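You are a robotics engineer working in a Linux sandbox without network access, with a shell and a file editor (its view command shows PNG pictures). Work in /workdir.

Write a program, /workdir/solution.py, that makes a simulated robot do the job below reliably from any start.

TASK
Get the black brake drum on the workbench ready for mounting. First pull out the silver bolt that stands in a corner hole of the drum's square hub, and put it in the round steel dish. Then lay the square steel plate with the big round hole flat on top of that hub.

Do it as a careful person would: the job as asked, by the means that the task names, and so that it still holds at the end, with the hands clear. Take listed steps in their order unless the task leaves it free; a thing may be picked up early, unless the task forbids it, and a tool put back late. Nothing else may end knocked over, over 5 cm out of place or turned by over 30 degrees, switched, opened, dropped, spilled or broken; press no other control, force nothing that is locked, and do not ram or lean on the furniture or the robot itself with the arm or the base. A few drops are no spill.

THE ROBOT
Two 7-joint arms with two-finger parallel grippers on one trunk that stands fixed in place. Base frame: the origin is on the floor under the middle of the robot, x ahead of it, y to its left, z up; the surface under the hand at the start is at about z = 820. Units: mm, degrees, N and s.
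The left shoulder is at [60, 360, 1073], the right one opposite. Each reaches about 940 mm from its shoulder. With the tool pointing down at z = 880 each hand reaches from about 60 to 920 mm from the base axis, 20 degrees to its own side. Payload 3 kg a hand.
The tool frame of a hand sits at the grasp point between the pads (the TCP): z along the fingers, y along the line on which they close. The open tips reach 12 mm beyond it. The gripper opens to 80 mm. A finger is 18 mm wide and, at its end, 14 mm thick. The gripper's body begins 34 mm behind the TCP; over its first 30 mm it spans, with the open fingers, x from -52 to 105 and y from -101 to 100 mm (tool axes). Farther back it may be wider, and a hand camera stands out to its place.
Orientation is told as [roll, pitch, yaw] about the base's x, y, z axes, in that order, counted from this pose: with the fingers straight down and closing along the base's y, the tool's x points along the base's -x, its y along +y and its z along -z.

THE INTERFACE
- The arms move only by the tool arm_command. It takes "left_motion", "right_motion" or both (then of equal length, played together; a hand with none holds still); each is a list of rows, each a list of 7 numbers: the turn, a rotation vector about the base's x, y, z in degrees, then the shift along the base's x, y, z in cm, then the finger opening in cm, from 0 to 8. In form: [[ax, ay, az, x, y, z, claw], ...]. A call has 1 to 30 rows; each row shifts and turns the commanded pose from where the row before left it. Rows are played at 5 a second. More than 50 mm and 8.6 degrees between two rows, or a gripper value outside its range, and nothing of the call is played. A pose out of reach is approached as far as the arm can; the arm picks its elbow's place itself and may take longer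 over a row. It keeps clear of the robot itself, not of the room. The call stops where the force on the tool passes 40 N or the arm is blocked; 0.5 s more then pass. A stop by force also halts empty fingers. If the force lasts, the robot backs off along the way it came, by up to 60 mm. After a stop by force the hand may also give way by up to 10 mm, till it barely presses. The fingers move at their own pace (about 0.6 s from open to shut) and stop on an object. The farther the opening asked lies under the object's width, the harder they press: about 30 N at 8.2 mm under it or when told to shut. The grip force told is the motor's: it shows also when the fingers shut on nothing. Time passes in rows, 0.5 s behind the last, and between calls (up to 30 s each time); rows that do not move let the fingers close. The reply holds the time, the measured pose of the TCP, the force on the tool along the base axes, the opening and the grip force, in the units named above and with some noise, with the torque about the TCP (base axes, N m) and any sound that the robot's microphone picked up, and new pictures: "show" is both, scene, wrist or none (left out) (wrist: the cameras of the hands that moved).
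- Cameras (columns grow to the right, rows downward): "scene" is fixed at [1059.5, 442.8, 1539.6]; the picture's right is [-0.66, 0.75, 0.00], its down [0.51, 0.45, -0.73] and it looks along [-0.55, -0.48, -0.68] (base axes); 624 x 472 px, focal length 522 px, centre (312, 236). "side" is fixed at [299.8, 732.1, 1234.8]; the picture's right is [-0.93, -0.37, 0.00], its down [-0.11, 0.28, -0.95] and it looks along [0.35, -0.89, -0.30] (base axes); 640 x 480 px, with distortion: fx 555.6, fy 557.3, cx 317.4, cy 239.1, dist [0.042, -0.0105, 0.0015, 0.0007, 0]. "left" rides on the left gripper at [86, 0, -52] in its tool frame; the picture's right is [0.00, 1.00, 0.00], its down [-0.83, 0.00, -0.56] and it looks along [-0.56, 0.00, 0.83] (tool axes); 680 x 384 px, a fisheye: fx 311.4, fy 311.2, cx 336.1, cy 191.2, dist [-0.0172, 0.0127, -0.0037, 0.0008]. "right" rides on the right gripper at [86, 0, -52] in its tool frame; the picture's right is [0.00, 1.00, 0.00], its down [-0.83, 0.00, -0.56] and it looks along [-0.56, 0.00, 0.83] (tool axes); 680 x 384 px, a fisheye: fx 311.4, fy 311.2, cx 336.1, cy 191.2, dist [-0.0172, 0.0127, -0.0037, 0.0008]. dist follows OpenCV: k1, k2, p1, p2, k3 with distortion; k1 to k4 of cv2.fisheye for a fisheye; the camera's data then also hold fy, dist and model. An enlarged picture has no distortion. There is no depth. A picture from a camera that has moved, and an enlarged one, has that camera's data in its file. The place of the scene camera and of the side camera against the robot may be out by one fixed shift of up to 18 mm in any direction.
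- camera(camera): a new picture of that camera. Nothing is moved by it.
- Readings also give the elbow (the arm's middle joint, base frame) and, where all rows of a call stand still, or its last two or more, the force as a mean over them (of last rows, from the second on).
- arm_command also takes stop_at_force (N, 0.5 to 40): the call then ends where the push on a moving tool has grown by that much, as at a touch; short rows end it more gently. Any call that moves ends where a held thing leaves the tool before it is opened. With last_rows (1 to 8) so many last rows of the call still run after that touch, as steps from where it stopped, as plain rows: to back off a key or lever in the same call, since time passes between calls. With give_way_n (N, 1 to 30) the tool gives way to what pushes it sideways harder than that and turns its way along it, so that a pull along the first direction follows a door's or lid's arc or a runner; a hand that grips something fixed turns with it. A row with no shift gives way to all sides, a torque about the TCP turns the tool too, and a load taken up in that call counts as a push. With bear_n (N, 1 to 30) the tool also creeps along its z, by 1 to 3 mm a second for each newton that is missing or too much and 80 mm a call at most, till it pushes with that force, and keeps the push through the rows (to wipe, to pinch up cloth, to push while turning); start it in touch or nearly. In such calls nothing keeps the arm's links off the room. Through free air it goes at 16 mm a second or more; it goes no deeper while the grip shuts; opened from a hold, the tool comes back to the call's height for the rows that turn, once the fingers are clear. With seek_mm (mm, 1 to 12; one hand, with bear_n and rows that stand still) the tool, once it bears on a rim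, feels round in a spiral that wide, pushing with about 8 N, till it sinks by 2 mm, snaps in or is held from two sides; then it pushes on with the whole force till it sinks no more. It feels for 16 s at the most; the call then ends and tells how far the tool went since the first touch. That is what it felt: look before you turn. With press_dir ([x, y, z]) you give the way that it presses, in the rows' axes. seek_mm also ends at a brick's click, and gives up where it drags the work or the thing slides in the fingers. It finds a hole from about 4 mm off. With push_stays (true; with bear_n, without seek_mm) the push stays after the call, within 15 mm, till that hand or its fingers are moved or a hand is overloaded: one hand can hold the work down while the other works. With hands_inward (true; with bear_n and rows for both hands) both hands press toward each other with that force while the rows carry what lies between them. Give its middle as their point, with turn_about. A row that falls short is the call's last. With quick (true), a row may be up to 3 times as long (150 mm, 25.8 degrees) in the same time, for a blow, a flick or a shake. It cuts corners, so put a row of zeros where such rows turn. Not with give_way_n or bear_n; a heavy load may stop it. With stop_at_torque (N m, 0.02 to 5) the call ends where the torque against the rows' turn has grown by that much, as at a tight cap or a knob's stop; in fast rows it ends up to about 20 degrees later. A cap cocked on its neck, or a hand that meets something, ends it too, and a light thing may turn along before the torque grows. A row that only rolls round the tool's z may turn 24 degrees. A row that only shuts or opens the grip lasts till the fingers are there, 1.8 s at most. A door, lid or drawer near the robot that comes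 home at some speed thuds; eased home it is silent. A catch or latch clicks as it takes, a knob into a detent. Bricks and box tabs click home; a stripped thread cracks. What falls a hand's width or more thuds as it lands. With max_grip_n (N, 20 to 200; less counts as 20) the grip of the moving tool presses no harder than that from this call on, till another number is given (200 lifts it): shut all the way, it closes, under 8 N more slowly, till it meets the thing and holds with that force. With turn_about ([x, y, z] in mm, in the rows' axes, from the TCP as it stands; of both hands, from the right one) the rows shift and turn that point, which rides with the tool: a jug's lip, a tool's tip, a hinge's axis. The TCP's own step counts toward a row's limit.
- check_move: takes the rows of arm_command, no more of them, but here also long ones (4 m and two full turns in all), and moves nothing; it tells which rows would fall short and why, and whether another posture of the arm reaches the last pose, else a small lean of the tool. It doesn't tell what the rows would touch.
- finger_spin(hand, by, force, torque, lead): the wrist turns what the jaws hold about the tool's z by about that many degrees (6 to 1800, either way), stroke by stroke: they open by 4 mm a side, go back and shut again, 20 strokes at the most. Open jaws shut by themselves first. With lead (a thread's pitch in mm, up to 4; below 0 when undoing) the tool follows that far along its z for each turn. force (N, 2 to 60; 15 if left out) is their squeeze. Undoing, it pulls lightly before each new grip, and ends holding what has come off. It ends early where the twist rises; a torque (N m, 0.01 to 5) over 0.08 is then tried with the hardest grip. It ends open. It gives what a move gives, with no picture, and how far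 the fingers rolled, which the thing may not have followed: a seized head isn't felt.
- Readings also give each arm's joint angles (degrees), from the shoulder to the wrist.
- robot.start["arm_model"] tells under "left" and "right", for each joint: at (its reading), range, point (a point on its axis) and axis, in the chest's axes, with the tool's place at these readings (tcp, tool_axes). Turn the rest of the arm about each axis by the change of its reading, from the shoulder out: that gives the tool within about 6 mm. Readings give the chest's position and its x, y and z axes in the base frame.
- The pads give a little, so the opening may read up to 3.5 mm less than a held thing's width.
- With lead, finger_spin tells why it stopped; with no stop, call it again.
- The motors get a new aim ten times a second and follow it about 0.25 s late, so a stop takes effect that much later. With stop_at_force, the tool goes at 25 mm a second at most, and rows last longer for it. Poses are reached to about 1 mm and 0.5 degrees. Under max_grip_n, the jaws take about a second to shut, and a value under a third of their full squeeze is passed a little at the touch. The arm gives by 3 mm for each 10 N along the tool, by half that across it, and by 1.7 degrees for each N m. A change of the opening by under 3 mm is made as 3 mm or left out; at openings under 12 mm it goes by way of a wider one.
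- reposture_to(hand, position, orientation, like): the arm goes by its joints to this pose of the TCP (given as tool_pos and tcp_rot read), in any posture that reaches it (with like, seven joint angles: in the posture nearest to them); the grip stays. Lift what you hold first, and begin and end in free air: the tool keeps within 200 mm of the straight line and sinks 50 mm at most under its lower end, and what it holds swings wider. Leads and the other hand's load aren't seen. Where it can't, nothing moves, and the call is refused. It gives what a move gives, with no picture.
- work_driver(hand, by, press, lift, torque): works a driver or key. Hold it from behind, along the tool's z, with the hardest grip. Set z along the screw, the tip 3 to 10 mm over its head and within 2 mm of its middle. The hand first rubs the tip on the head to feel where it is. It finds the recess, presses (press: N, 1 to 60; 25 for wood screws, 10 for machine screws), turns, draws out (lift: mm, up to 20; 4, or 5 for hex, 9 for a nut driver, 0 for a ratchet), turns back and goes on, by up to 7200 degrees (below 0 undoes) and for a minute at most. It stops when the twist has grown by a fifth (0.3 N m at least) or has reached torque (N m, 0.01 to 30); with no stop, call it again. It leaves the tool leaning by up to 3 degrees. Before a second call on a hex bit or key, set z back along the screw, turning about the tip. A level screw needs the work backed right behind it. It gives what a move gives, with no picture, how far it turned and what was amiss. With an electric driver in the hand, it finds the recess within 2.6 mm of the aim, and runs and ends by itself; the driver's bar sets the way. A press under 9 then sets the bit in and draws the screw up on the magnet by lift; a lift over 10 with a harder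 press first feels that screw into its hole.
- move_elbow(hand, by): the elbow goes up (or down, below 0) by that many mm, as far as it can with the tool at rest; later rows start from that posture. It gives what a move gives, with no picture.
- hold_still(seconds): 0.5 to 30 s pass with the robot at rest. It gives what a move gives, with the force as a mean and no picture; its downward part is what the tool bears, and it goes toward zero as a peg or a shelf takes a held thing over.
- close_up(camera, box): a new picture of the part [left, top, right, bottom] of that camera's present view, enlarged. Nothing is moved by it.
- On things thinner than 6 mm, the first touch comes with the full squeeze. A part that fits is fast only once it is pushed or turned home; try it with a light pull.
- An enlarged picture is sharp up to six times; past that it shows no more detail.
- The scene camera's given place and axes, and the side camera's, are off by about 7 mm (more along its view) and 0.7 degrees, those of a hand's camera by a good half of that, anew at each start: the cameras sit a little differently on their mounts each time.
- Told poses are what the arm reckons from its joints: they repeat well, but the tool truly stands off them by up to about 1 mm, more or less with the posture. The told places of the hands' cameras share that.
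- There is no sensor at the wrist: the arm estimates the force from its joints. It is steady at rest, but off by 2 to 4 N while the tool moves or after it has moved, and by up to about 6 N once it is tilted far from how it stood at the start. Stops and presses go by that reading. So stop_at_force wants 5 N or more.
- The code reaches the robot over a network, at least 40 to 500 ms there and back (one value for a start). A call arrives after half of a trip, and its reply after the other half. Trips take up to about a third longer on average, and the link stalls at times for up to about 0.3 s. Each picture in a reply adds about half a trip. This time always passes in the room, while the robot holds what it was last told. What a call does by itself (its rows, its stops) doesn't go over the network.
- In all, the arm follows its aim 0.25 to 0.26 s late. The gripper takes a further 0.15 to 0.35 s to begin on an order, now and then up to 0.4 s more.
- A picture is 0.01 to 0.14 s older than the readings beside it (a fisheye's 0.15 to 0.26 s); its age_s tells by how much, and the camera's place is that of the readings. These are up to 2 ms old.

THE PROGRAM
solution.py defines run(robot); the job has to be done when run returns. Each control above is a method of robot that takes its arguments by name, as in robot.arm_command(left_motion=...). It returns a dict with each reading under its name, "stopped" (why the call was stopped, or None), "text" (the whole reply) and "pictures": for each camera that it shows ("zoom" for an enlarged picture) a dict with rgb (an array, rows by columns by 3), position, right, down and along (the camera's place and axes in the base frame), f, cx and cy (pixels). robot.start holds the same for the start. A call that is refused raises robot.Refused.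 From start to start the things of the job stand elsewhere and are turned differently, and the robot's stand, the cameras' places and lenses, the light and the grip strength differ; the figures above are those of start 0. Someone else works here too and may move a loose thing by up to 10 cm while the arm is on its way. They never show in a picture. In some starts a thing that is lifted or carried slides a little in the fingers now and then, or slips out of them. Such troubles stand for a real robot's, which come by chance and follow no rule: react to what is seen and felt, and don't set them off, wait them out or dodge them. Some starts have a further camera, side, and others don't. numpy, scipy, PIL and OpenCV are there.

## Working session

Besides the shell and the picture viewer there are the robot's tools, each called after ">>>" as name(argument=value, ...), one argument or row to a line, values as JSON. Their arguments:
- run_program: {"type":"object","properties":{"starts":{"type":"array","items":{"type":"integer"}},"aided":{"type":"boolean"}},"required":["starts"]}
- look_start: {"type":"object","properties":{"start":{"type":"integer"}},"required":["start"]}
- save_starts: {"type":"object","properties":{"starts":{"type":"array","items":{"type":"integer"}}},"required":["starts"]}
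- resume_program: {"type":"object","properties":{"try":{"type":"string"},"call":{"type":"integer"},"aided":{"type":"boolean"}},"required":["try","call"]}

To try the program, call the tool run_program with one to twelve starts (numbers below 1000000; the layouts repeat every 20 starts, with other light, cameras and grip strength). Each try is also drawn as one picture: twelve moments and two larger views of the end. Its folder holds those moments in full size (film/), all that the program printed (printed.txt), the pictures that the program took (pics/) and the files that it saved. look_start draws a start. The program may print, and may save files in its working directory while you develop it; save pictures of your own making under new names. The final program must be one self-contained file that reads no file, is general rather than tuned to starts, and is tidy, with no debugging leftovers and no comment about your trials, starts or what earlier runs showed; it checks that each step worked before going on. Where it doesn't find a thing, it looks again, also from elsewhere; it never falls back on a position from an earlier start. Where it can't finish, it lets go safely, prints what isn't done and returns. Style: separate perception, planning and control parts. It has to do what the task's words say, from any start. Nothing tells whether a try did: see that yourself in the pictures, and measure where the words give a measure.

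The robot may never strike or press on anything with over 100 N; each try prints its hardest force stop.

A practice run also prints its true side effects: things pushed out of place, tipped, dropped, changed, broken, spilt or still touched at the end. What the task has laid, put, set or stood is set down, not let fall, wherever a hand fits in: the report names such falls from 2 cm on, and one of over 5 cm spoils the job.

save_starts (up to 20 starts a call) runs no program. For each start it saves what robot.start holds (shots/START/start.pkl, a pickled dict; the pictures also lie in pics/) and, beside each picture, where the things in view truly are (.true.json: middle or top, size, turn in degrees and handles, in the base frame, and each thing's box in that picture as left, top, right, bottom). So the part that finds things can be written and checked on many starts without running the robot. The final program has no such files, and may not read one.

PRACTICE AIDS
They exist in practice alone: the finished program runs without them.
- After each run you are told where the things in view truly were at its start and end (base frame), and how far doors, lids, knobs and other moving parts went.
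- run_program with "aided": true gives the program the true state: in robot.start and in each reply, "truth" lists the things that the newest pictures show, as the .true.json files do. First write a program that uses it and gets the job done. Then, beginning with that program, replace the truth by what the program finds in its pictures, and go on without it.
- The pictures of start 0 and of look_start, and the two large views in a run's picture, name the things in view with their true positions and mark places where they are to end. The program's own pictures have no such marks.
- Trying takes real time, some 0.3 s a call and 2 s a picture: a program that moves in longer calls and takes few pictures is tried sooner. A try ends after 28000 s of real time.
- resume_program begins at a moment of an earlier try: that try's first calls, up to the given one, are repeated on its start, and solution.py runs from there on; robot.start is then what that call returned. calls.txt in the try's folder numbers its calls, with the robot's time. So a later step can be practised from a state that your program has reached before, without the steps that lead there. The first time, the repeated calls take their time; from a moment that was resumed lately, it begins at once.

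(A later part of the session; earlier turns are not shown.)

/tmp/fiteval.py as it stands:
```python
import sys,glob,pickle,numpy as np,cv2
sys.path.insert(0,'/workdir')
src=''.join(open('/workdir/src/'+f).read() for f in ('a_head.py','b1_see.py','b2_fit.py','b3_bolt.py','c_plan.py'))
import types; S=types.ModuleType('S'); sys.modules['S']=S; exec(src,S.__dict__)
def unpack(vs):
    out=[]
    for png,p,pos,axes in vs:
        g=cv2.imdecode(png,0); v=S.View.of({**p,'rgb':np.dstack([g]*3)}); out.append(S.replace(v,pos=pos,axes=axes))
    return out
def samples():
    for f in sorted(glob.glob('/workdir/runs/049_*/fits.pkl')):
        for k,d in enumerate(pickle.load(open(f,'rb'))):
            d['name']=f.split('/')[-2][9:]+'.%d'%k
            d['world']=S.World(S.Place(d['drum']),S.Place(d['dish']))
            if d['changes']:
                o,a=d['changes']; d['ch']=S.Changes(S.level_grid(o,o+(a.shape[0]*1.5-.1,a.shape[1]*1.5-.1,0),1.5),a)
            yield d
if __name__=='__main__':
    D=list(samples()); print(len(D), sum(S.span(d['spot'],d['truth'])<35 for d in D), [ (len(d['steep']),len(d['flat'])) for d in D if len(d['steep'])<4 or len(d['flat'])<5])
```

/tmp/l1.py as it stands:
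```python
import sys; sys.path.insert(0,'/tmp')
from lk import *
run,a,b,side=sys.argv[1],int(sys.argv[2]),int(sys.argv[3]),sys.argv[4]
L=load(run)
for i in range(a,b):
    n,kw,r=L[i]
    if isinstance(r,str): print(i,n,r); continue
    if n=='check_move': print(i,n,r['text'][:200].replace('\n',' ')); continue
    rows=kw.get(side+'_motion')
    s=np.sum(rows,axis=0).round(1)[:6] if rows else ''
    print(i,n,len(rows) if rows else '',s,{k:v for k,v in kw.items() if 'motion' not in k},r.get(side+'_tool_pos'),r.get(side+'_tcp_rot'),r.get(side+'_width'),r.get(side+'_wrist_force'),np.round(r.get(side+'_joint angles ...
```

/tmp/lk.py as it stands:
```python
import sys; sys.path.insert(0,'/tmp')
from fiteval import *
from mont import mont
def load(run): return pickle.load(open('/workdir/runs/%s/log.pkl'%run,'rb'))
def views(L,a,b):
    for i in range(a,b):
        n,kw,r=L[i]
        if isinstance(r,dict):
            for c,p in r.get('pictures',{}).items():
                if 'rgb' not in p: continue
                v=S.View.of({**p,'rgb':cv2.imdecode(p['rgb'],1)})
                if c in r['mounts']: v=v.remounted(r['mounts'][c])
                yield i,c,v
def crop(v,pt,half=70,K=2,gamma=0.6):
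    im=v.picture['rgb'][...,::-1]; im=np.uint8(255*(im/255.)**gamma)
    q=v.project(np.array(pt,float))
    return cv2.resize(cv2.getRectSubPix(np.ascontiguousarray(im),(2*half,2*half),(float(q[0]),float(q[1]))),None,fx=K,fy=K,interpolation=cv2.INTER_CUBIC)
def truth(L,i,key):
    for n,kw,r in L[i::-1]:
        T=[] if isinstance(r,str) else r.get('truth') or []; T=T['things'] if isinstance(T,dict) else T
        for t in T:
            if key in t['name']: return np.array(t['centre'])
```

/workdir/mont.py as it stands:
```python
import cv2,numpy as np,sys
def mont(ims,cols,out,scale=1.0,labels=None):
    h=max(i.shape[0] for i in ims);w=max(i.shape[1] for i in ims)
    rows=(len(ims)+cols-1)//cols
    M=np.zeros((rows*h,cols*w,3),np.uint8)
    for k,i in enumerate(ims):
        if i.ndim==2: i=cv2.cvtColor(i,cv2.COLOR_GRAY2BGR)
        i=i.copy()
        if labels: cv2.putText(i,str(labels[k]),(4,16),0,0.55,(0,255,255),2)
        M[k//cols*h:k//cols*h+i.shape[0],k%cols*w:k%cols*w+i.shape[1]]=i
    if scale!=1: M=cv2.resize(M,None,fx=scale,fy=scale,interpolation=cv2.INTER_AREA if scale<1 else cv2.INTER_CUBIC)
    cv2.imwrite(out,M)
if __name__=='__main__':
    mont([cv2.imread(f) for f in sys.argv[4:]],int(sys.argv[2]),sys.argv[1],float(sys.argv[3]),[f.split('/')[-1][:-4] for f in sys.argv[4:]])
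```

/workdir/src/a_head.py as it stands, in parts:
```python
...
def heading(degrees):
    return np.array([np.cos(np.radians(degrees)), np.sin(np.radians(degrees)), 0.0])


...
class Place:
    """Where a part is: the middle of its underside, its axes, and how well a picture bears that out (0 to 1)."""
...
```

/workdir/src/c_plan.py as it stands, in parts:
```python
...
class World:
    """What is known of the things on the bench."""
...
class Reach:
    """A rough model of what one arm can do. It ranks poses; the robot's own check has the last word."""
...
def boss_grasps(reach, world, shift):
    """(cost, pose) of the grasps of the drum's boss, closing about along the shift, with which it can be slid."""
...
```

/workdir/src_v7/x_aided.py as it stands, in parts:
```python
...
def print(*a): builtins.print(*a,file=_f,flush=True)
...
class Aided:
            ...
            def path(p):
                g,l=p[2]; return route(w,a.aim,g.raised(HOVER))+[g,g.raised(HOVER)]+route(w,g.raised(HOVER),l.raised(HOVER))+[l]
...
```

>>> run_program(
  starts=[20,22,23,24,26,28,30,31,32,33,38,39],
  aided=true,
)

```text
start 20: the program ran to its end; ended at 657 s after 363 calls; force stops 0; side effects: none; picture: runs/060_start20/film.png
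truly, at the start (base frame, mm): silver flange bolt middle [743.0, 17.0, 939.0], turned -135.0 degrees; steel parts dish middle [587.0, -179.0, 841.0], turned -91.0 degrees; steel setting plate middle [706.0, 215.0, 825.0], turned -34.0 degrees; right brake drum middle [792.0, 14.0, 888.0], turned -135.0 degrees; nut middle [560.0, -197.0, 838.0], turned -56.0 degrees; nut middle [599.0, -181.0, 838.0], turned -26.0 degrees; nut middle [570.0, -153.0, 838.0], turned -86.0 degrees; washer middle [610.0, -212.0, 835.0], turned -96.0 degrees; washer middle [618.0, -154.0, 835.0], turned -96.0 degrees
truly, at the end (base frame, mm): silver flange bolt middle [559.0, -168.0, 842.0], turned -4.0 degrees; steel parts dish middle [587.0, -179.0, 841.0], turned -91.0 degrees; steel setting plate middle [796.0, 26.0, 947.0], turned 40.0 degrees; right brake drum middle [796.0, 25.0, 888.0], turned -133.0 degrees
[29 42s] slides 4 4
[53 89s] slid left [42 92  0.] -> [40 86  0.] yaw -1
[102 188s] slid left [-39 -87   0.] -> [-36 -84   0.] yaw 1
[102 188s] Trouble: placed, drum off by 4.
[199 364s] hidden (array([683., -17., 828.]), 'r 116')
[223 412s] slid left [20 89  0.] -> [17 83  0.] yaw 2
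[235 431s] insp v4 r161 s0.65 l80 err 1 tr 161
[292 534s] insp v4 r368 s0.61 l80 err 2 tr 368
[316 582s] slid left [-17 -83   0.] -> [-15 -75   0.] yaw 1

start 22: the program ran to its end; ended at 776 s after 489 calls; force stops 1, the hardest at 40 N; side effects: none; picture: runs/060_start22/film.png
truly, at the start (base frame, mm): silver flange bolt middle [708.0, -89.0, 939.0], turned -135.0 degrees; steel parts dish middle [504.0, -182.0, 841.0], turned -162.0 degrees; steel setting plate middle [663.0, 197.0, 825.0], turned 66.0 degrees; right brake drum middle [757.0, -92.0, 888.0], turned -135.0 degrees; washer middle [538.0, -203.0, 835.0], turned -167.0 degrees; nut middle [507.0, -193.0, 838.0], turned -97.0 degrees; washer middle [481.0, -214.0, 835.0], turned -167.0 degrees; nut middle [524.0, -157.0, 838.0], turned -157.0 degrees; nut middle [479.0, -162.0, 838.0], turned -127.0 degrees; crumpled paper ball middle [706.0, -497.0, 846.0], turned -135.0 degrees
truly, at the end (base frame, mm): silver flange bolt middle [536.0, -179.0, 842.0], turned -108.0 degrees; steel parts dish middle [504.0, -182.0, 841.0], turned -162.0 degrees; steel setting plate middle [760.0, -104.0, 947.0], turned 45.0 degrees; right brake drum middle [759.0, -104.0, 888.0], turned -135.0 degrees
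[28 37s] slides 14 10
[52 84s] slid right [ 62 -47   0.] -> [ 61 -45   0.] yaw -3
[102 180s] slid right [-61  43   0.] -> [-61  37   0.] yaw 4
[125 218s] slid right [0 6 0.] -> [1 3 0.] yaw 0
[125 218s] Trouble: placed, drum off by 3.
[178 293s] insp v8 r132 s0.34 l10 err 20 tr 119
[233 365s] insp v9 r93 s0.31 l80 err 105 tr 119
[260 402s] insp v9 r71 s0.37 l80 err 126 tr 119
[272 420s] hidden (array([627., -89., 828.]), 'r 131')
[296 468s] slid right [ 34 -66   0.] -> [ 32 -58   0.] yaw -1
[308 483s] insp v4 r161 s0.68 l80 err 1 tr 161
[364 569s] insp v4 r255 s0.65 l80 err 2 tr 255
[388 616s] slid right [-32  58   0.] -> [-30  50   0.] yaw -1
[412 655s] Trouble: the fingers did not get into the plate's hole.

start 23: the program ran to its end; ended at 363 s after 233 calls; force stops 0; side effects: drum right was pushed out of place; picture: runs/060_start23/film.png
truly, at the start (base frame, mm): silver flange bolt middle [725.0, 98.0, 939.0], turned 41.0 degrees; steel parts dish middle [610.0, -292.0, 841.0], turned 102.0 degrees; steel setting plate middle [892.0, 365.0, 825.0], turned -91.0 degrees; right brake drum middle [676.0, 105.0, 888.0], turned 41.0 degrees; nut middle [633.0, -269.0, 838.0], turned 137.0 degrees; washer middle [581.0, -265.0, 835.0], turned 97.0 degrees; nut middle [598.0, -293.0, 838.0], turned 167.0 degrees; nut middle [633.0, -315.0, 838.0], turned 107.0 degrees; washer middle [586.0, -323.0, 835.0], turned 97.0 degrees
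truly, at the end (base frame, mm): silver flange bolt middle [801.0, 135.0, 939.0], turned 36.0 degrees; steel parts dish middle [610.0, -292.0, 841.0], turned 102.0 degrees; steel setting plate middle [892.0, 365.0, 825.0], turned -91.0 degrees; right brake drum middle [753.0, 145.0, 888.0], turned 37.0 degrees
[28 41s] slides 8 4
[54 94s] slid left [77 44  0.] -> [78 40  0.] yaw -4
[57 100s] Trouble: the right arm has no way to where it is needed.
[83 137s] Trouble: the right arm has no way to where it is needed.
[112 180s] Trouble: the right arm has no way to where it is needed.
[141 224s] Trouble: the right arm has no way to where it is needed.
[170 267s] Trouble: the right arm has no way to where it is needed.
[199 311s] Trouble: the right arm has no way to where it is needed.
[228 354s] Trouble: the right arm has no way to where it is needed.
[231 358s] Not done: the bolt is not in the dish.
[231 358s] Not done: the plate does not lie flat on the hub.

start 24: the program ran to its end; ended at 751 s after 390 calls; force stops 1, the hardest at 40 N; side effects: none; picture: runs/060_start24/film.png
truly, at the start (base frame, mm): silver flange bolt middle [710.0, -153.0, 939.0], turned -50.0 degrees; steel parts dish middle [394.0, -18.0, 841.0], turned 133.0 degrees; steel setting plate middle [897.0, 306.0, 825.0], turned -118.0 degrees; right brake drum middle [718.0, -104.0, 888.0], turned -50.0 degrees; crumpled paper ball middle [706.0, -426.0, 846.0], turned -135.0 degrees; nut middle [401.0, 13.0, 838.0], turned 168.0 degrees; nut middle [425.0, -25.0, 838.0], turned 138.0 degrees; nut middle [384.0, -25.0, 838.0], turned -162.0 degrees; washer middle [355.0, -10.0, 835.0], turned 128.0 degrees
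truly, at the end (base frame, mm): silver flange bolt middle [375.0, 9.0, 842.0], turned -14.0 degrees; steel parts dish middle [394.0, -18.0, 841.0], turned 133.0 degrees; steel setting plate middle [718.0, -106.0, 947.0], turned 137.0 degrees; right brake drum middle [718.0, -105.0, 888.0], turned -42.0 degrees
[28 42s] slides 18 14
[52 95s] slid right [ 48 -82   0.] -> [ 47 -77   0.] yaw 0
[103 213s] slid right [-47  77   0.] -> [-48  76   0.] yaw 2
[103 213s] Trouble: placed, drum off by 1.
[199 368s] insp v9 r95 s0.30 l80 err 99 tr 111
[211 390s] insp v4 r128 s0.27 l80 err 18 tr 111
[224 417s] hidden (array([600., -71., 828.]), 'r 122')
[249 482s] slid right [  7 -97   0.] -> [  4 -96   0.] yaw 4
[261 500s] insp v4 r165 s0.73 l80 err 1 tr 164
[317 601s] insp v4 r404 s0.69 l90 err 1 tr 405
[342 666s] slid right [-4 96  0.] -> [-3 95  0.] yaw 1

start 26: the program ran to its end; ended at 741 s after 468 calls; force stops 4, the hardest at 40 N; side effects: none; picture: runs/060_start26/film.png
truly, at the start (base frame, mm): silver flange bolt middle [669.0, 321.0, 939.0], turned 1.0 degrees; steel parts dish middle [552.0, 111.0, 841.0], turned -149.0 degrees; steel setting plate middle [367.0, 502.0, 825.0], turned 23.0 degrees; right brake drum middle [636.0, 357.0, 888.0], turned 1.0 degrees; washer middle [537.0, 74.0, 835.0], turned -154.0 degrees; nut middle [557.0, 100.0, 838.0], turned -84.0 degrees; nut middle [523.0, 125.0, 838.0], turned -114.0 degrees; washer middle [590.0, 98.0, 835.0], turned -154.0 degrees; nut middle [566.0, 140.0, 838.0], turned -144.0 degrees; sponge middle [560.0, 630.0, 836.0]; yellow flange bolt middle [612.0, 765.0, 840.0], turned 21.0 degrees; yellow flange bolt middle [600.0, 800.0, 840.0], turned -16.0 degrees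; crumpled paper ball middle [801.0, 98.0, 846.0], turned -90.0 degrees
truly, at the end (base frame, mm): silver flange bolt middle [522.0, 98.0, 842.0], turned -75.0 degrees; steel parts dish middle [552.0, 111.0, 841.0], turned -149.0 degrees; steel setting plate middle [635.0, 361.0, 947.0], turned -1.0 degrees; right brake drum middle [634.0, 361.0, 888.0], turned -6.0 degrees
[29 40s] slides 15 12
[55 90s] slid left [80 30  0.] -> [85 30  0.] yaw -0
[108 194s] slid left [-85 -30   0.] -> [-87 -29   0.] yaw -4
[108 194s] Trouble: placed, drum off by 2.
[167 279s] insp v9 r71 s0.35 l80 err 108 tr 107
[275 424s] hidden (array([575., 251., 828.]), 'r 122')
[303 486s] slid left [64 24  0.] -> [63 21  0.] yaw -3
[315 504s] insp v4 r161 s0.74 l80 err 1 tr 161
[370 594s] insp v4 r331 s0.75 l90 err 2 tr 331
[394 640s] slid left [-63 -21   0.] -> [-63 -18   0.] yaw 0
[417 671s] Trouble: the fingers did not get into the plate's hole.

start 28: the program ran to its end; ended at 39 s after 28 calls; force stops 0; side effects: none; picture: runs/060_start28/film.png
truly, at the start (base frame, mm): silver flange bolt middle [794.0, -101.0, 939.0], turned -46.0 degrees; steel parts dish middle [482.0, -92.0, 841.0], turned 175.0 degrees; steel setting plate middle [928.0, 474.0, 825.0], turned -143.0 degrees; right brake drum middle [798.0, -52.0, 888.0], turned -45.0 degrees; washer middle [505.0, -124.0, 835.0], turned 170.0 degrees; nut middle [480.0, -104.0, 838.0], turned -120.0 degrees; nut middle [510.0, -76.0, 838.0], turned -180.0 degrees; washer middle [448.0, -112.0, 835.0], turned 170.0 degrees; nut middle [467.0, -64.0, 838.0], turned -150.0 degrees; crumpled paper ball middle [706.0, -426.0, 846.0], turned -135.0 degrees
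truly, at the end (base frame, mm): silver flange bolt middle [794.0, -101.0, 939.0], turned -46.0 degrees; steel parts dish middle [482.0, -92.0, 841.0], turned 175.0 degrees; steel setting plate middle [928.0, 474.0, 825.0], turned -143.0 degrees; right brake drum middle [798.0, -52.0, 888.0], turned -45.0 degrees; nut middle [510.0, -76.0, 838.0], turned -180.0 degrees; washer middle [505.0, -124.0, 835.0], turned 170.0 degrees; nut middle [480.0, -104.0, 838.0], turned -120.0 degrees; nut middle [467.0, -64.0, 838.0], turned -150.0 degrees; washer middle [448.0, -112.0, 835.0], turned 170.0 degrees; crumpled paper ball middle [706.0, -426.0, 846.0], turned -135.0 degrees; sponge middle [912.0, 120.0, 836.0]
[28 38s] slides 2 0

start 30: the program ran to its end; ended at 2270 s after 1234 calls; force stops 8, the hardest at 40 N; side effects: none; picture: runs/060_start30/film.png
truly, at the start (base frame, mm): silver flange bolt middle [464.0, 419.0, 939.0], turned 79.0 degrees; steel parts dish middle [315.0, 85.0, 841.0], turned -8.0 degrees; steel setting plate middle [321.0, 652.0, 825.0], turned 61.0 degrees; right brake drum middle [422.0, 394.0, 888.0], turned 79.0 degrees; nut middle [329.0, 56.0, 838.0], turned 27.0 degrees; nut middle [318.0, 97.0, 838.0], turned 57.0 degrees; nut middle [286.0, 71.0, 838.0], turned -3.0 degrees; washer middle [350.0, 103.0, 835.0], turned -13.0 degrees; washer middle [294.0, 119.0, 835.0], turned -13.0 degrees
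truly, at the end (base frame, mm): silver flange bolt middle [401.0, 266.0, 828.0], turned -140.0 degrees; steel parts dish middle [315.0, 85.0, 841.0], turned -8.0 degrees; steel setting plate middle [321.0, 652.0, 825.0], turned 61.0 degrees; right brake drum middle [408.0, 400.0, 888.0], turned 86.0 degrees
[27 43s] slides 15 11
[52 99s] slid left [-66  54   0.] -> [-68  58   0.] yaw 4
[108 232s] slid left [ 68 -58   0.] -> [ 66 -57   0.] yaw -2
[108 232s] Trouble: placed, drum off by 2.
[167 332s] insp v9 r130 s0.55 l70 err 3 tr 132
[194 397s] slid left [70 27  0.] -> [31 12  0.] yaw 1
[206 417s] insp v4 r149 s0.75 l80 err 2 tr 150
[236 475s] Trouble: the fingers missed the bolt.
[338 660s] hidden (array([315., 431., 828.]), 'r 137')
[363 709s] slid left [43 -7  0.] -> [26 -5  0.] yaw 3
[399 776s] slid left [-57  -7   0.] -> [-63  -8   0.] yaw 3
[399 776s] Trouble: the bolt does not show where the drum stood over it.
[482 904s] insp v8 r121 s0.41 l100 err 174 tr 130
[535 997s] hidden (array([532., 316., 828.]), 'r 143')
[560 1057s] slid left [-31  21   0.] -> [-31  22   0.] yaw -3
[615 1165s] slid left [ 31 -22   0.] -> [ 29 -21   0.] yaw -1
[615 1165s] Trouble: the bolt does not show where the drum stood over it.
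[751 1379s] insp v8 r115 s0.42 l80 err 173 tr 132
[751 1379s] hidden (array([320., 313., 828.]), 'r 124')
[778 1448s] slid left [-36  87   0.] -> [-36  90   0.] yaw 5
[814 1517s] slid left [ 36 -90   0.] -> [ 32 -87   0.] yaw -3
[814 1517s] Trouble: the bolt does not show where the drum stood over it.
[955 1749s] insp v9 r179 s0.39 l80 err 291 tr 135
[955 1749s] hidden (array([531., 326., 828.]), 'r 144')
[981 1810s] slid left [-31  19   0.] -> [-31  20   0.] yaw -2
[1020 1885s] slid left [ 31 -20   0.] -> [ 31 -20   0.] yaw 4
[1020 1885s] Trouble: the bolt does not show where the drum stood over it.
[1126 2053s] insp v7 r121 s0.42 l90 err 165 tr 135
[1166 2119s] hidden (array([317., 316., 828.]), 'r 124')
[1192 2189s] slid left [-38  87   0.] -> [-41  89   0.] yaw 2
[1231 2264s] slid left [ 41 -89   0.] -> [ 41 -89   0.] yaw -4
[1231 2264s] Trouble: the bolt does not show where the drum stood over it.
[1232 2266s] Not done: the bolt is not in the dish.
[1232 2266s] Not done: the plate does not lie flat on the hub.

start 31: the program ran to its end; ended at 719 s after 417 calls; force stops 0; side effects: none; picture: runs/060_start31/film.png
truly, at the start (base frame, mm): silver flange bolt middle [551.0, 269.0, 939.0], turned -87.0 degrees; steel parts dish middle [317.0, 64.0, 841.0], turned 7.0 degrees; steel setting plate middle [295.0, 550.0, 825.0], turned -44.0 degrees; right brake drum middle [586.0, 304.0, 888.0], turned -87.0 degrees; nut middle [338.0, 40.0, 838.0], turned 42.0 degrees; washer middle [346.0, 91.0, 835.0], turned 2.0 degrees; nut middle [317.0, 76.0, 838.0], turned 72.0 degrees; nut middle [293.0, 43.0, 838.0], turned 12.0 degrees; washer middle [288.0, 91.0, 835.0], turned 2.0 degrees; sponge middle [560.0, 630.0, 836.0]
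truly, at the end (base frame, mm): silver flange bolt middle [346.0, 66.0, 842.0], turned 83.0 degrees; steel parts dish middle [317.0, 64.0, 841.0], turned 7.0 degrees; steel setting plate middle [580.0, 306.0, 947.0], turned -94.0 degrees; right brake drum middle [581.0, 304.0, 888.0], turned -94.0 degrees
[26 40s] slides 15 10
[50 88s] slid left [67  7  0.] -> [69  6  0.] yaw -1
[100 192s] slid left [-69  -6   0.] -> [-72  -6   0.] yaw -3
[100 192s] Trouble: placed, drum off by 3.
[225 388s] insp v9 r69 s0.31 l80 err 105 tr 103
[252 426s] hidden (array([469., 270., 828.]), 'r 119')
[277 485s] slid left [61  7  0.] -> [58  6  0.] yaw -3
[290 505s] insp v4 r159 s0.69 l80 err 2 tr 161
[345 602s] insp v4 r383 s0.65 l80 err 1 tr 383
[369 650s] slid left [-58  -6   0.] -> [-60  -5   0.] yaw -1

start 32: the program ran to its end; ended at 158 s after 99 calls; force stops 0; side effects: none; picture: runs/060_start32/film.png
truly, at the start (base frame, mm): silver flange bolt middle [697.0, -85.0, 939.0], turned -166.0 degrees; steel parts dish middle [451.0, -344.0, 841.0], turned 99.0 degrees; steel setting plate middle [559.0, 365.0, 825.0], turned 43.0 degrees; right brake drum middle [738.0, -113.0, 888.0], turned -166.0 degrees; sponge middle [710.0, 230.0, 836.0]; nut middle [475.0, -322.0, 838.0], turned 134.0 degrees; nut middle [473.0, -368.0, 838.0], turned 104.0 degrees; nut middle [439.0, -345.0, 838.0], turned 164.0 degrees; washer middle [423.0, -316.0, 835.0], turned 94.0 degrees
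truly, at the end (base frame, mm): silver flange bolt middle [486.0, -205.0, 828.0], turned -118.0 degrees; steel parts dish middle [451.0, -344.0, 841.0], turned 99.0 degrees; steel setting plate middle [559.0, 365.0, 825.0], turned 43.0 degrees; right brake drum middle [738.0, -113.0, 888.0], turned -166.0 degrees; washer middle [425.0, -374.0, 835.0], turned 94.0 degrees; nut middle [439.0, -345.0, 838.0], turned 164.0 degrees; nut middle [473.0, -368.0, 838.0], turned 104.0 degrees; washer middle [423.0, -316.0, 835.0], turned 94.0 degrees; nut middle [475.0, -322.0, 838.0], turned 134.0 degrees
[28 38s] slides 20 15
[36 49s] Trouble: the right arm has no way to where it is needed.
[83 131s] Trouble: the right arm has no way to where it is needed.
[85 134s] Trouble: the right arm has no way to where it is needed.
[86 134s] Trouble: the right arm has no way to where it is needed.
[87 135s] Trouble: the right arm has no way to where it is needed.
[88 136s] Trouble: the right arm has no way to where it is needed.
[89 137s] Trouble: the right arm has no way to where it is needed.
[97 154s] Not done: the bolt is not in the dish.
[97 154s] Not done: the plate does not lie flat on the hub.

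start 33: the program ran to its end; ended at 964 s after 488 calls; force stops 0; side effects: none; picture: runs/060_start33/film.png
truly, at the start (base frame, mm): silver flange bolt middle [555.0, 7.0, 939.0], turned -123.0 degrees; steel parts dish middle [567.0, -311.0, 841.0], turned 35.0 degrees; steel setting plate middle [758.0, 256.0, 825.0], turned 90.0 degrees; right brake drum middle [604.0, 14.0, 888.0], turned -123.0 degrees; washer middle [529.0, -301.0, 835.0], turned 30.0 degrees; nut middle [561.0, -301.0, 838.0], turned 100.0 degrees; nut middle [555.0, -341.0, 838.0], turned 40.0 degrees; washer middle [580.0, -274.0, 835.0], turned 30.0 degrees; nut middle [597.0, -323.0, 838.0], turned 70.0 degrees
truly, at the end (base frame, mm): silver flange bolt middle [592.0, -355.0, 842.0], turned 101.0 degrees; steel parts dish middle [568.0, -312.0, 841.0], turned 34.0 degrees; steel setting plate middle [597.0, 13.0, 947.0], turned 42.0 degrees; right brake drum middle [596.0, 13.0, 888.0], turned -135.0 degrees
[28 47s] slides 16 8
[55 105s] slid right [60 54  0.] -> [64 56  0.] yaw -4
[106 216s] slid right [-63 -56   0.] -> [-67 -58   0.] yaw 1
[106 216s] Trouble: placed, drum off by 4.
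[174 343s] insp v4 r126 s0.30 l170 err 19 tr 111
[187 370s] insp v4 r96 s0.36 l80 err 102 tr 111
[200 397s] hidden (array([ 561., -105.,  828.]), 'r 123')
[224 453s] slid right [96  3  0.] -> [99  7  0.] yaw -5
[236 470s] insp v4 r179 s0.74 l80 err 1 tr 178
[269 537s] Trouble: the right arm was stopped (stopped in row 7 (right hand): the held thing left the tool).
[312 608s] insp v4 r266 s0.61 l70 err 4 tr 265
[322 641s] Trouble: the right arm was stopped (stopped in row 6 (right hand): the held thing left the tool).
[380 740s] insp v9 r276 s0.50 l10 err 1 tr 276
[414 817s] insp v4 r388 s0.75 l80 err 2 tr 389
[438 871s] slid right [-99  -7   0.] -> [-102   -6    0.] yaw -4

start 38: the program ran to its end; ended at 156 s after 90 calls; force stops 0; side effects: drum right was pushed out of place; picture: runs/060_start38/film.png
truly, at the start (base frame, mm): silver flange bolt middle [810.0, -191.0, 939.0], turned 163.0 degrees; steel parts dish middle [489.0, 60.0, 841.0], turned 29.0 degrees; steel setting plate middle [835.0, 247.0, 825.0], turned 113.0 degrees; right brake drum middle [830.0, -236.0, 888.0], turned 163.0 degrees; washer middle [506.0, 96.0, 835.0], turned 24.0 degrees; nut middle [484.0, 71.0, 838.0], turned 94.0 degrees; washer middle [452.0, 75.0, 835.0], turned 24.0 degrees; nut middle [517.0, 45.0, 838.0], turned 64.0 degrees; nut middle [474.0, 32.0, 838.0], turned 34.0 degrees
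truly, at the end (base frame, mm): silver flange bolt middle [581.0, -166.0, 828.0], turned 137.0 degrees; steel parts dish middle [489.0, 60.0, 841.0], turned 29.0 degrees; steel setting plate middle [835.0, 247.0, 825.0], turned 113.0 degrees; right brake drum middle [817.0, -309.0, 888.0], turned 162.0 degrees
[28 36s] slides 10 5
[52 83s] slid right [-14 -82   0.] -> [-14 -73   0.] yaw -2
[73 128s] Trouble: the right arm has no way to where it is needed.
[75 131s] Trouble: the right arm has no way to where it is needed.
[76 131s] Trouble: the right arm has no way to where it is needed.
[77 132s] Trouble: the right arm has no way to where it is needed.
[78 133s] Trouble: the right arm has no way to where it is needed.
[79 134s] Trouble: the right arm has no way to where it is needed.
[80 135s] Trouble: the right arm has no way to where it is needed.
[88 152s] Not done: the bolt is not in the dish.
[88 152s] Not done: the plate does not lie flat on the hub.

start 39: the program ran to its end; ended at 688 s after 429 calls; force stops 0; side effects: none; picture: runs/060_start39/film.png
truly, at the start (base frame, mm): silver flange bolt middle [672.0, -53.0, 939.0], turned -135.0 degrees; steel parts dish middle [429.0, -114.0, 841.0], turned 108.0 degrees; steel setting plate middle [929.0, 341.0, 825.0], turned -153.0 degrees; right brake drum middle [721.0, -56.0, 888.0], turned -135.0 degrees; nut middle [454.0, -134.0, 838.0], turned 113.0 degrees; nut middle [449.0, -89.0, 838.0], turned 143.0 degrees; nut middle [418.0, -116.0, 838.0], turned 173.0 degrees; washer middle [408.0, -147.0, 835.0], turned 103.0 degrees; washer middle [397.0, -90.0, 835.0], turned 103.0 degrees
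truly, at the end (base frame, mm): silver flange bolt middle [460.0, -114.0, 842.0], turned -110.0 degrees; steel parts dish middle [429.0, -114.0, 841.0], turned 108.0 degrees; steel setting plate middle [721.0, -62.0, 947.0], turned -130.0 degrees; right brake drum middle [721.0, -62.0, 888.0], turned -131.0 degrees
[28 36s] slides 20 13
[52 83s] slid right [ 57 -72   0.] -> [ 52 -67   0.] yaw -1
[102 180s] slid right [-52  67   0.] -> [-51  64   0.] yaw 2
[102 180s] Trouble: placed, drum off by 3.
[158 254s] insp v9 r127 s0.36 l170 err 17 tr 116
[238 368s] hidden (array([595., -48., 828.]), 'r 128')
[263 416s] slid right [ 51 -13   0.] -> [ 52 -11   0.] yaw 2
[275 430s] insp v4 r168 s0.63 l80 err 1 tr 169
[330 518s] insp v4 r317 s0.64 l80 err 1 tr 317
[354 563s] slid right [-52  11   0.] -> [-53   7   0.] yaw 1
```

```bash
cd /workdir && python3 /tmp/l1.py 060_start30 174 190 left | cut -c1-260; python3 /tmp/l1.py 060_start30 222 238 left | cut -c1-260; python3 /tmp/l1.py 060_start32 28 38 right | cut -c1-260;  python3 /tmp/l1.py 060_start22 405 414 left | cut -c1-260;  python3 /tmp/l1.py 060_start26 410 419 left | cut -c1-260
```

```text
174 arm_command 21 [   0.    0. -110.    0.   -0.    0.] {} [419.1, 394.4, 1050.7] [-0.1, 0.0, -49.6] 79.8 [0.9, 0.8, 2.9] [19, -35, -23, 153, -15, 61, -43] None
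175 camera   {'camera': 'left'} None None None None [0] None
176 arm_command 1 [0. 0. 0. 0. 0. 0.] {} [419.2, 394.4, 1051.1] [-0.1, 0.0, -49.6] 61.9 [0.7, 0.7, 3.2] [19, -35, -23, 153, -15, 61, -43] None
177 check_move every row is in reach
178 arm_command 3 [  0.   0. -15.  -0.   0.  -4.] {} [418.9, 394.1, 1010.8] [0.0, -0.2, -64.5] 61.9 [1.2, 1.8, 4.8] [22, -32, -28, 156, -18, 54, -56] None
179 camera   {'camera': 'left'} None None None None [0] None
180 arm_command 28 [ 0.   0.   0.   0.  -0.  -5.5] {'stop_at_force': 6.0} [418.9, 394.6, 955.0] [0.0, -0.2, -64.3] 61.9 [0.4, 1.2, 3.1] [22, -25, -30, 160, -18, 43, -57] None
181 arm_command 1 [0. 0. 0. 0. 0. 0.] {} [420.7, 395.7, 955.2] [0.1, -0.2, -64.3] 44.8 [7.4, 4.7, 0.8] [22, -25, -30, 160, -18, 43, -57] None
182 arm_command 28 [0.  0.  0.  5.2 2.  0. ] {'stop_at_force': 34.0} [436.2, 401.1, 955.0] [-0.3, 0.0, -64.3] 44.8 [-2.6, -4.4, 5.3] [23, -21, -32, 157, -16, 43, -59] stopped in row 16 (left hand): the force on the tool passed its limit at 40 N (the readings a
183 arm_command 28 [0.  0.  0.1 5.2 2.1 0.1] {'stop_at_force': 34.0} [446.2, 405.2, 955.3] [-0.5, 0.2, -64.4] 44.8 [-2.3, -3.7, 3.8] [24, -19, -32, 155, -15, 43, -60] stopped in row 11 (left hand): the force on the tool passed its limit at 40 N (the readings a
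184 arm_command 28 [-0.2 -0.1  0.2  5.1  2.1  0.1] {'stop_at_force': 34.0} [451.3, 407.2, 955.4] [-0.5, 0.4, -64.5] 44.8 [-3.1, -2.8, 2.6] [24, -18, -32, 154, -14, 43, -60] stopped in row 8 (left hand): the force on the tool passed its limit at 40 N (the readi
185 arm_command 25 [-0.4 -0.2  0.3  4.6  1.9  0.1] {'stop_at_force': 34.0} [451.7, 407.3, 955.4] [-0.5, 0.5, -64.5] 44.8 [-2.8, -3.4, 4.7] [24, -18, -32, 154, -14, 43, -61] stopped in row 5 (left hand): the force on the tool passed its limit at 40 N (the readi
186 arm_command 1 [0. 0. 0. 0. 0. 0.] {} [451.6, 407.4, 955.5] [-0.5, 0.5, -64.5] 79.8 [-0.9, -0.1, 1.9] [24, -18, -32, 154, -14, 43, -60] None
187 arm_command 1 [0.  0.  0.  0.  0.  1.2] {} [452.5, 408.1, 966.7] [-0.5, 0.5, -64.5] 79.8 [0.5, 1.4, 0.5] [24, -20, -32, 154, -15, 45, -60] None
188 arm_command 7 [0.  0.  0.  0.  0.  5.5] {} [452.3, 407.4, 1022.3] [-0.5, 0.5, -64.5] 79.8 [-1.0, -0.3, 1.3] [23, -26, -29, 150, -15, 55, -59] None
189 check_move every row is in reach
222 check_move every row is in reach
223 arm_command 16 [ 0.   0.  80.8 -0.7 -3.4 -6.8] {} [368.1, 226.5, 992.8] [-0.5, 0.3, -13.8] 79.8 [3.4, -0.1, 1.2] [43, -34, -21, 162, -14, 52, 20] None
224 arm_command 16 [ 0.   0.  80.8 -0.7 -3.4 -6.8] {} [360.2, 192.5, 926.0] [-0.5, 0.0, 67.0] 79.8 [-0.5, 1.4, 2.1] [32, -21, -3, 166, -2, 35, 97] None
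225 camera   {'camera': 'left'} None None None None [0] None
226 check_move every row is in reach
227 check_move every row is in reach
228 arm_command 1 [0.  0.  0.  0.  0.  2.4] {} [360.4, 192.5, 949.8] [-0.5, 0.0, 66.9] 79.8 [1.4, 1.0, 1.5] [31, -25, -2, 164, -2, 40, 97] None
229 arm_command 16 [ -7.9  15.6 -80.6   2.4   2.2   0. ] {} [384.7, 214.3, 949.5] [-0.6, 19.1, -13.6] 79.8 [0.8, 0.1, 2.0] [47, -13, -24, 149, -2, 62, 11] None
230 arm_command 16 [ 14.1  10.4 -80.6   2.4   2.2   0. ] {} [409.8, 236.3, 949.9] [-0.7, 38.0, -94.3] 79.8 [0.8, 1.1, 1.3] [51, -8, -18, 147, -38, 68, -37] None
231 arm_command 2 [ 0. -0.  0.  0.  0. -6.] {} [409.5, 236.2, 889.8] [-0.7, 38.1, -94.2] 79.8 [0.9, 2.3, 1.7] [50, 1, -18, 148, -39, 58, -33] None
232 arm_command 1 [0. 0. 0. 0. 0. 0.] {} [409.4, 236.6, 889.3] [-0.7, 38.0, -94.2] 30.5 [1.3, 2.6, 1.4] [50, 1, -18, 148, -39, 58, -33] None
233 arm_command 28 [ 0.   0.   0.   0.   0.  -5.5] {'stop_at_force': 6.0} [410.0, 236.4, 836.2] [-0.7, 38.0, -94.2] 30.5 [2.5, 1.5, 1.6] [54, 11, -22, 148, -39, 50, -30] stopped in row 28 (left hand): the force on the tool changed by as much as was asked; the 
234 arm_command 3 [ 0.  -0.   0.2 -0.2 -0.1 -0.4] {'stop_at_force': 6.0} [409.7, 236.4, 836.2] [-0.7, 38.0, -94.2] 30.5 [2.8, 1.7, 1.8] [54, 10, -22, 148, -39, 50, -29] stopped in row 3 (left hand): the force on the tool changed by as much as was asked; the co
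235 arm_command 1 [0.  0.  0.  0.  0.  0.2] {} [409.6, 236.5, 837.6] [-0.7, 38.0, -94.2] 30.5 [2.6, 2.2, 1.4] [54, 10, -22, 148, -39, 50, -30] None
236 arm_command 1 [0. 0. 0. 0. 0. 0.] {} [409.6, 236.5, 837.6] [-0.7, 38.0, -94.2] 0.0 [2.6, 2.0, 1.5] [54, 10, -22, 148, -39, 50, -30] None
237 arm_command 1 [0. 0. 0. 0. 0. 0.] {} [409.7, 236.5, 837.6] [-0.7, 38.0, -94.2] 0.0 [2.5, 2.1, 1.5] [54, 10, -22, 148, -39, 50, -30] None
28 camera   {'camera': 'right'} None None None None [0] None
29 arm_command 1 [0. 0. 0. 0. 0. 0.] {} [548.7, -249.2, 925.3] [0.2, -0.1, 35.4] 80.0 [-0.5, 1.0, -1.2] [5, 5, 7, 136, -1, 39, -22] None
30 check_move every row is in reach
31 arm_command 9 [ 0.   0.  39.5 19.1 13.6 12.7] {} [738.5, -113.1, 1051.9] [0.3, 0.0, 74.9] 80.0 [0.0, 0.2, -0.3] [11, 34, 13, 73, -8, 74, -51] None
32 camera   {'camera': 'right'} None None None None [0] None
33 check_move every row is in reach
34 arm_command 21 [ 0.0e+00  0.0e+00 -1.1e+02  0.0e+00  1.0e-01  0.0e+00] {} [738.7, -112.8, 1052.6] [0.2, -0.1, -35.1] 80.0 [1.7, -0.5, -0.1] [22, 33, -3, 74, 2, 73, 54] None
35 camera   {'camera': 'right'} None None None None [0] None
36 arm_command 1 [0. 0. 0. 0. 0. 0.] {} [738.7, -112.8, 1052.6] [0.2, -0.1, -35.0] 61.9 [1.7, -0.6, -0.1] [22, 33, -3, 74, 2, 73, 54] None
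37 arm_command 1 [0. 0. 0. 0. 0. 0.] {} [738.7, -112.8, 1052.6] [0.2, -0.1, -35.0] 61.9 [1.7, -0.6, -0.1] [22, 33, -3, 74, 2, 73, 54] None
405 arm_command 18 [-11.7  -6.8 -90.2  -0.9   0.   -1.5] {} [674.5, 196.0, 925.0] [-0.2, 0.1, -105.2] 0.0 [0.3, 1.3, -0.9] [-36, 42, 59, 104, -42, 59, -65] None
406 arm_command 18 [ -6.8  11.7 -90.2  -0.9   0.   -1.5] {} [666.0, 196.8, 910.7] [-0.1, -15.0, 164.5] 0.0 [1.9, 0.5, -0.2] [-34, 58, 67, 91, -49, 84, -153] None
407 arm_command 1 [ 0.  0.  0.  0.  0. -2.] {} [665.8, 195.4, 890.5] [-0.1, -15.0, 164.5] 0.0 [1.8, 1.8, 0.7] [-34, 60, 67, 91, -50, 83, -152] None
408 camera   {'camera': 'left'} None None None None [0] None
409 arm_command 4 [ 0.  0.  0.  0.  0. -3.] {} [665.9, 196.5, 860.9] [-0.1, -15.0, 164.5] 0.0 [-0.5, 1.3, -0.1] [-33, 61, 64, 92, -52, 80, -152] None
410 arm_command 20 [ 0.   0.   0.   0.   0.  -3.9] {'stop_at_force': 6.0} [666.0, 196.1, 844.6] [-0.1, -15.0, 164.5] 0.0 [1.1, 1.9, 0.3] [-32, 62, 63, 92, -53, 79, -152] stopped in row 11 (left hand): the force on the tool changed by as much as was asked; the 
411 arm_command 12 [-0.   0.   0.4 -0.   0.1 -2.3] {'stop_at_force': 6.0} [666.0, 196.3, 844.7] [-0.1, -15.0, 164.5] 0.0 [0.8, 2.5, -0.5] [-32, 62, 63, 92, -52, 79, -152] stopped in row 3 (left hand): the force on the tool changed by as much as was asked; the 
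412 camera   {'camera': 'left'} None None None None [0] None
413 arm_command 7 [0.  0.  0.  0.  0.  5.5] {} [665.6, 196.7, 899.4] [-0.1, -15.0, 164.5] 0.0 [1.3, 0.7, -1.1] [-34, 58, 66, 92, -49, 82, -153] None
410 check_move every row is in reach
411 arm_command 14 [ -2.4 -13.9 -70.6  -0.3  -0.6  -2.9] {} [368.8, 501.5, 911.3] [0.3, 0.0, -45.2] 0.0 [-1.6, -1.5, 0.8] [-5, -20, -23, 166, -15, 33, -60] None
412 arm_command 1 [ 0.  0.  0.  0.  0. -2.] {} [368.7, 501.7, 890.7] [0.3, 0.0, -45.1] 0.0 [0.2, -1.2, 1.5] [-4, -16, -24, 167, -14, 28, -60] None
413 camera   {'camera': 'left'} None None None None [0] None
414 arm_command 4 [ 0.  0.  0.  0. -0. -3.] {} [369.1, 501.1, 860.9] [0.3, 0.0, -45.2] 0.0 [-1.6, -1.2, 3.0] [-2, -9, -25, 167, -11, 21, -62] None
415 arm_command 21 [ 0.   0.   0.   0.   0.  -4.1] {'stop_at_force': 6.0} [369.6, 501.3, 842.4] [0.4, -0.1, -45.2] 10.0 [-0.6, -1.9, 1.5] [0, -4, -26, 167, -6, 16, -65] stopped in row 11 (left hand): the force on the tool passed its limit at 40 N (the readings
416 arm_command 12 [ 0.1  0.1 -0.1 -0.1 -0.  -2.2] {'stop_at_force': 6.0} [369.5, 501.4, 842.4] [0.4, -0.1, -45.2] 0.0 [0.1, -2.1, 0.8] [0, -4, -26, 167, -6, 16, -65] stopped in row 2 (left hand): the force on the tool changed by as much as was asked; the comm
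417 camera   {'camera': 'left'} None None None None [0] None
418 arm_command 7 [0.  0.  0.  0.  0.  5.5] {} [369.0, 501.4, 897.2] [0.4, -0.1, -45.2] 0.0 [-2.2, -1.8, -1.6] [-4, -17, -24, 167, -14, 29, -60] None
```

```bash
cd /workdir && python3 - <<'EOF'
import sys; sys.path.insert(0,'/tmp')
from lk import *
for run,a,b in (('060_start22',395,420),('060_start26',400,425)):
    L=load(run)
    print(run,[(i,truth(L,i,'plate').tolist()) for i in range(a,b) if L[i][0]=='camera'])
L=load('060_start32'); st=L[0][2]
P=lambda k: S.Place(np.append(truth(L,0,k)[:2],820.))
w=S.World(P('drum'),P('dish'),P('plate'))
R=S.Reach('right',st)
for a in range(0,360,30):
    print(a,[round(min(c for c,_ in S.boss_grasps(R,w,l*S.heading(a))),1) for l in (70,80,90,100)])
EOF
```

```text
060_start22 [(396, [663.0, 197.0, 825.0]), (399, [663.0, 197.0, 825.0]), (402, [663.0, 197.0, 825.0]), (408, [686.0, 204.0, 825.0]), (412, [726.0, 215.0, 825.0]), (418, [726.0, 215.0, 825.0])]
060_start26 [(402, [367.0, 502.0, 825.0]), (405, [367.0, 502.0, 825.0]), (408, [367.0, 502.0, 825.0]), (413, [388.0, 491.0, 825.0]), (417, [427.0, 473.0, 825.0]), (422, [427.0, 473.0, 825.0])]
0 [np.float64(1.7), np.float64(2.5), np.float64(3.0), np.float64(inf)]
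30 [np.float64(2.6), np.float64(inf), np.float64(inf), np.float64(inf)]
60 [np.float64(0.7), np.float64(1.1), np.float64(1.4), np.float64(1.8)]
90 [np.float64(0.0), np.float64(0.0), np.float64(0.0), np.float64(0.2)]
120 [np.float64(0.0), np.float64(0.0), np.float64(0.0), np.float64(0.0)]
150 [np.float64(0.0), np.float64(0.0), np.float64(0.0), np.float64(0.0)]
180 [np.float64(0.0), np.float64(0.0), np.float64(0.0), np.float64(0.0)]
210 [np.float64(0.0), np.float64(0.0), np.float64(0.0), np.float64(0.0)]
240 [np.float64(0.0), np.float64(0.0), np.float64(0.0), np.float64(0.0)]
270 [np.float64(0.0), np.float64(0.0), np.float64(0.0), np.float64(0.0)]
300 [np.float64(0.0), np.float64(0.0), np.float64(0.0), np.float64(0.0)]
330 [np.float64(0.5), np.float64(0.7), np.float64(0.8), np.float64(1.2)]
```

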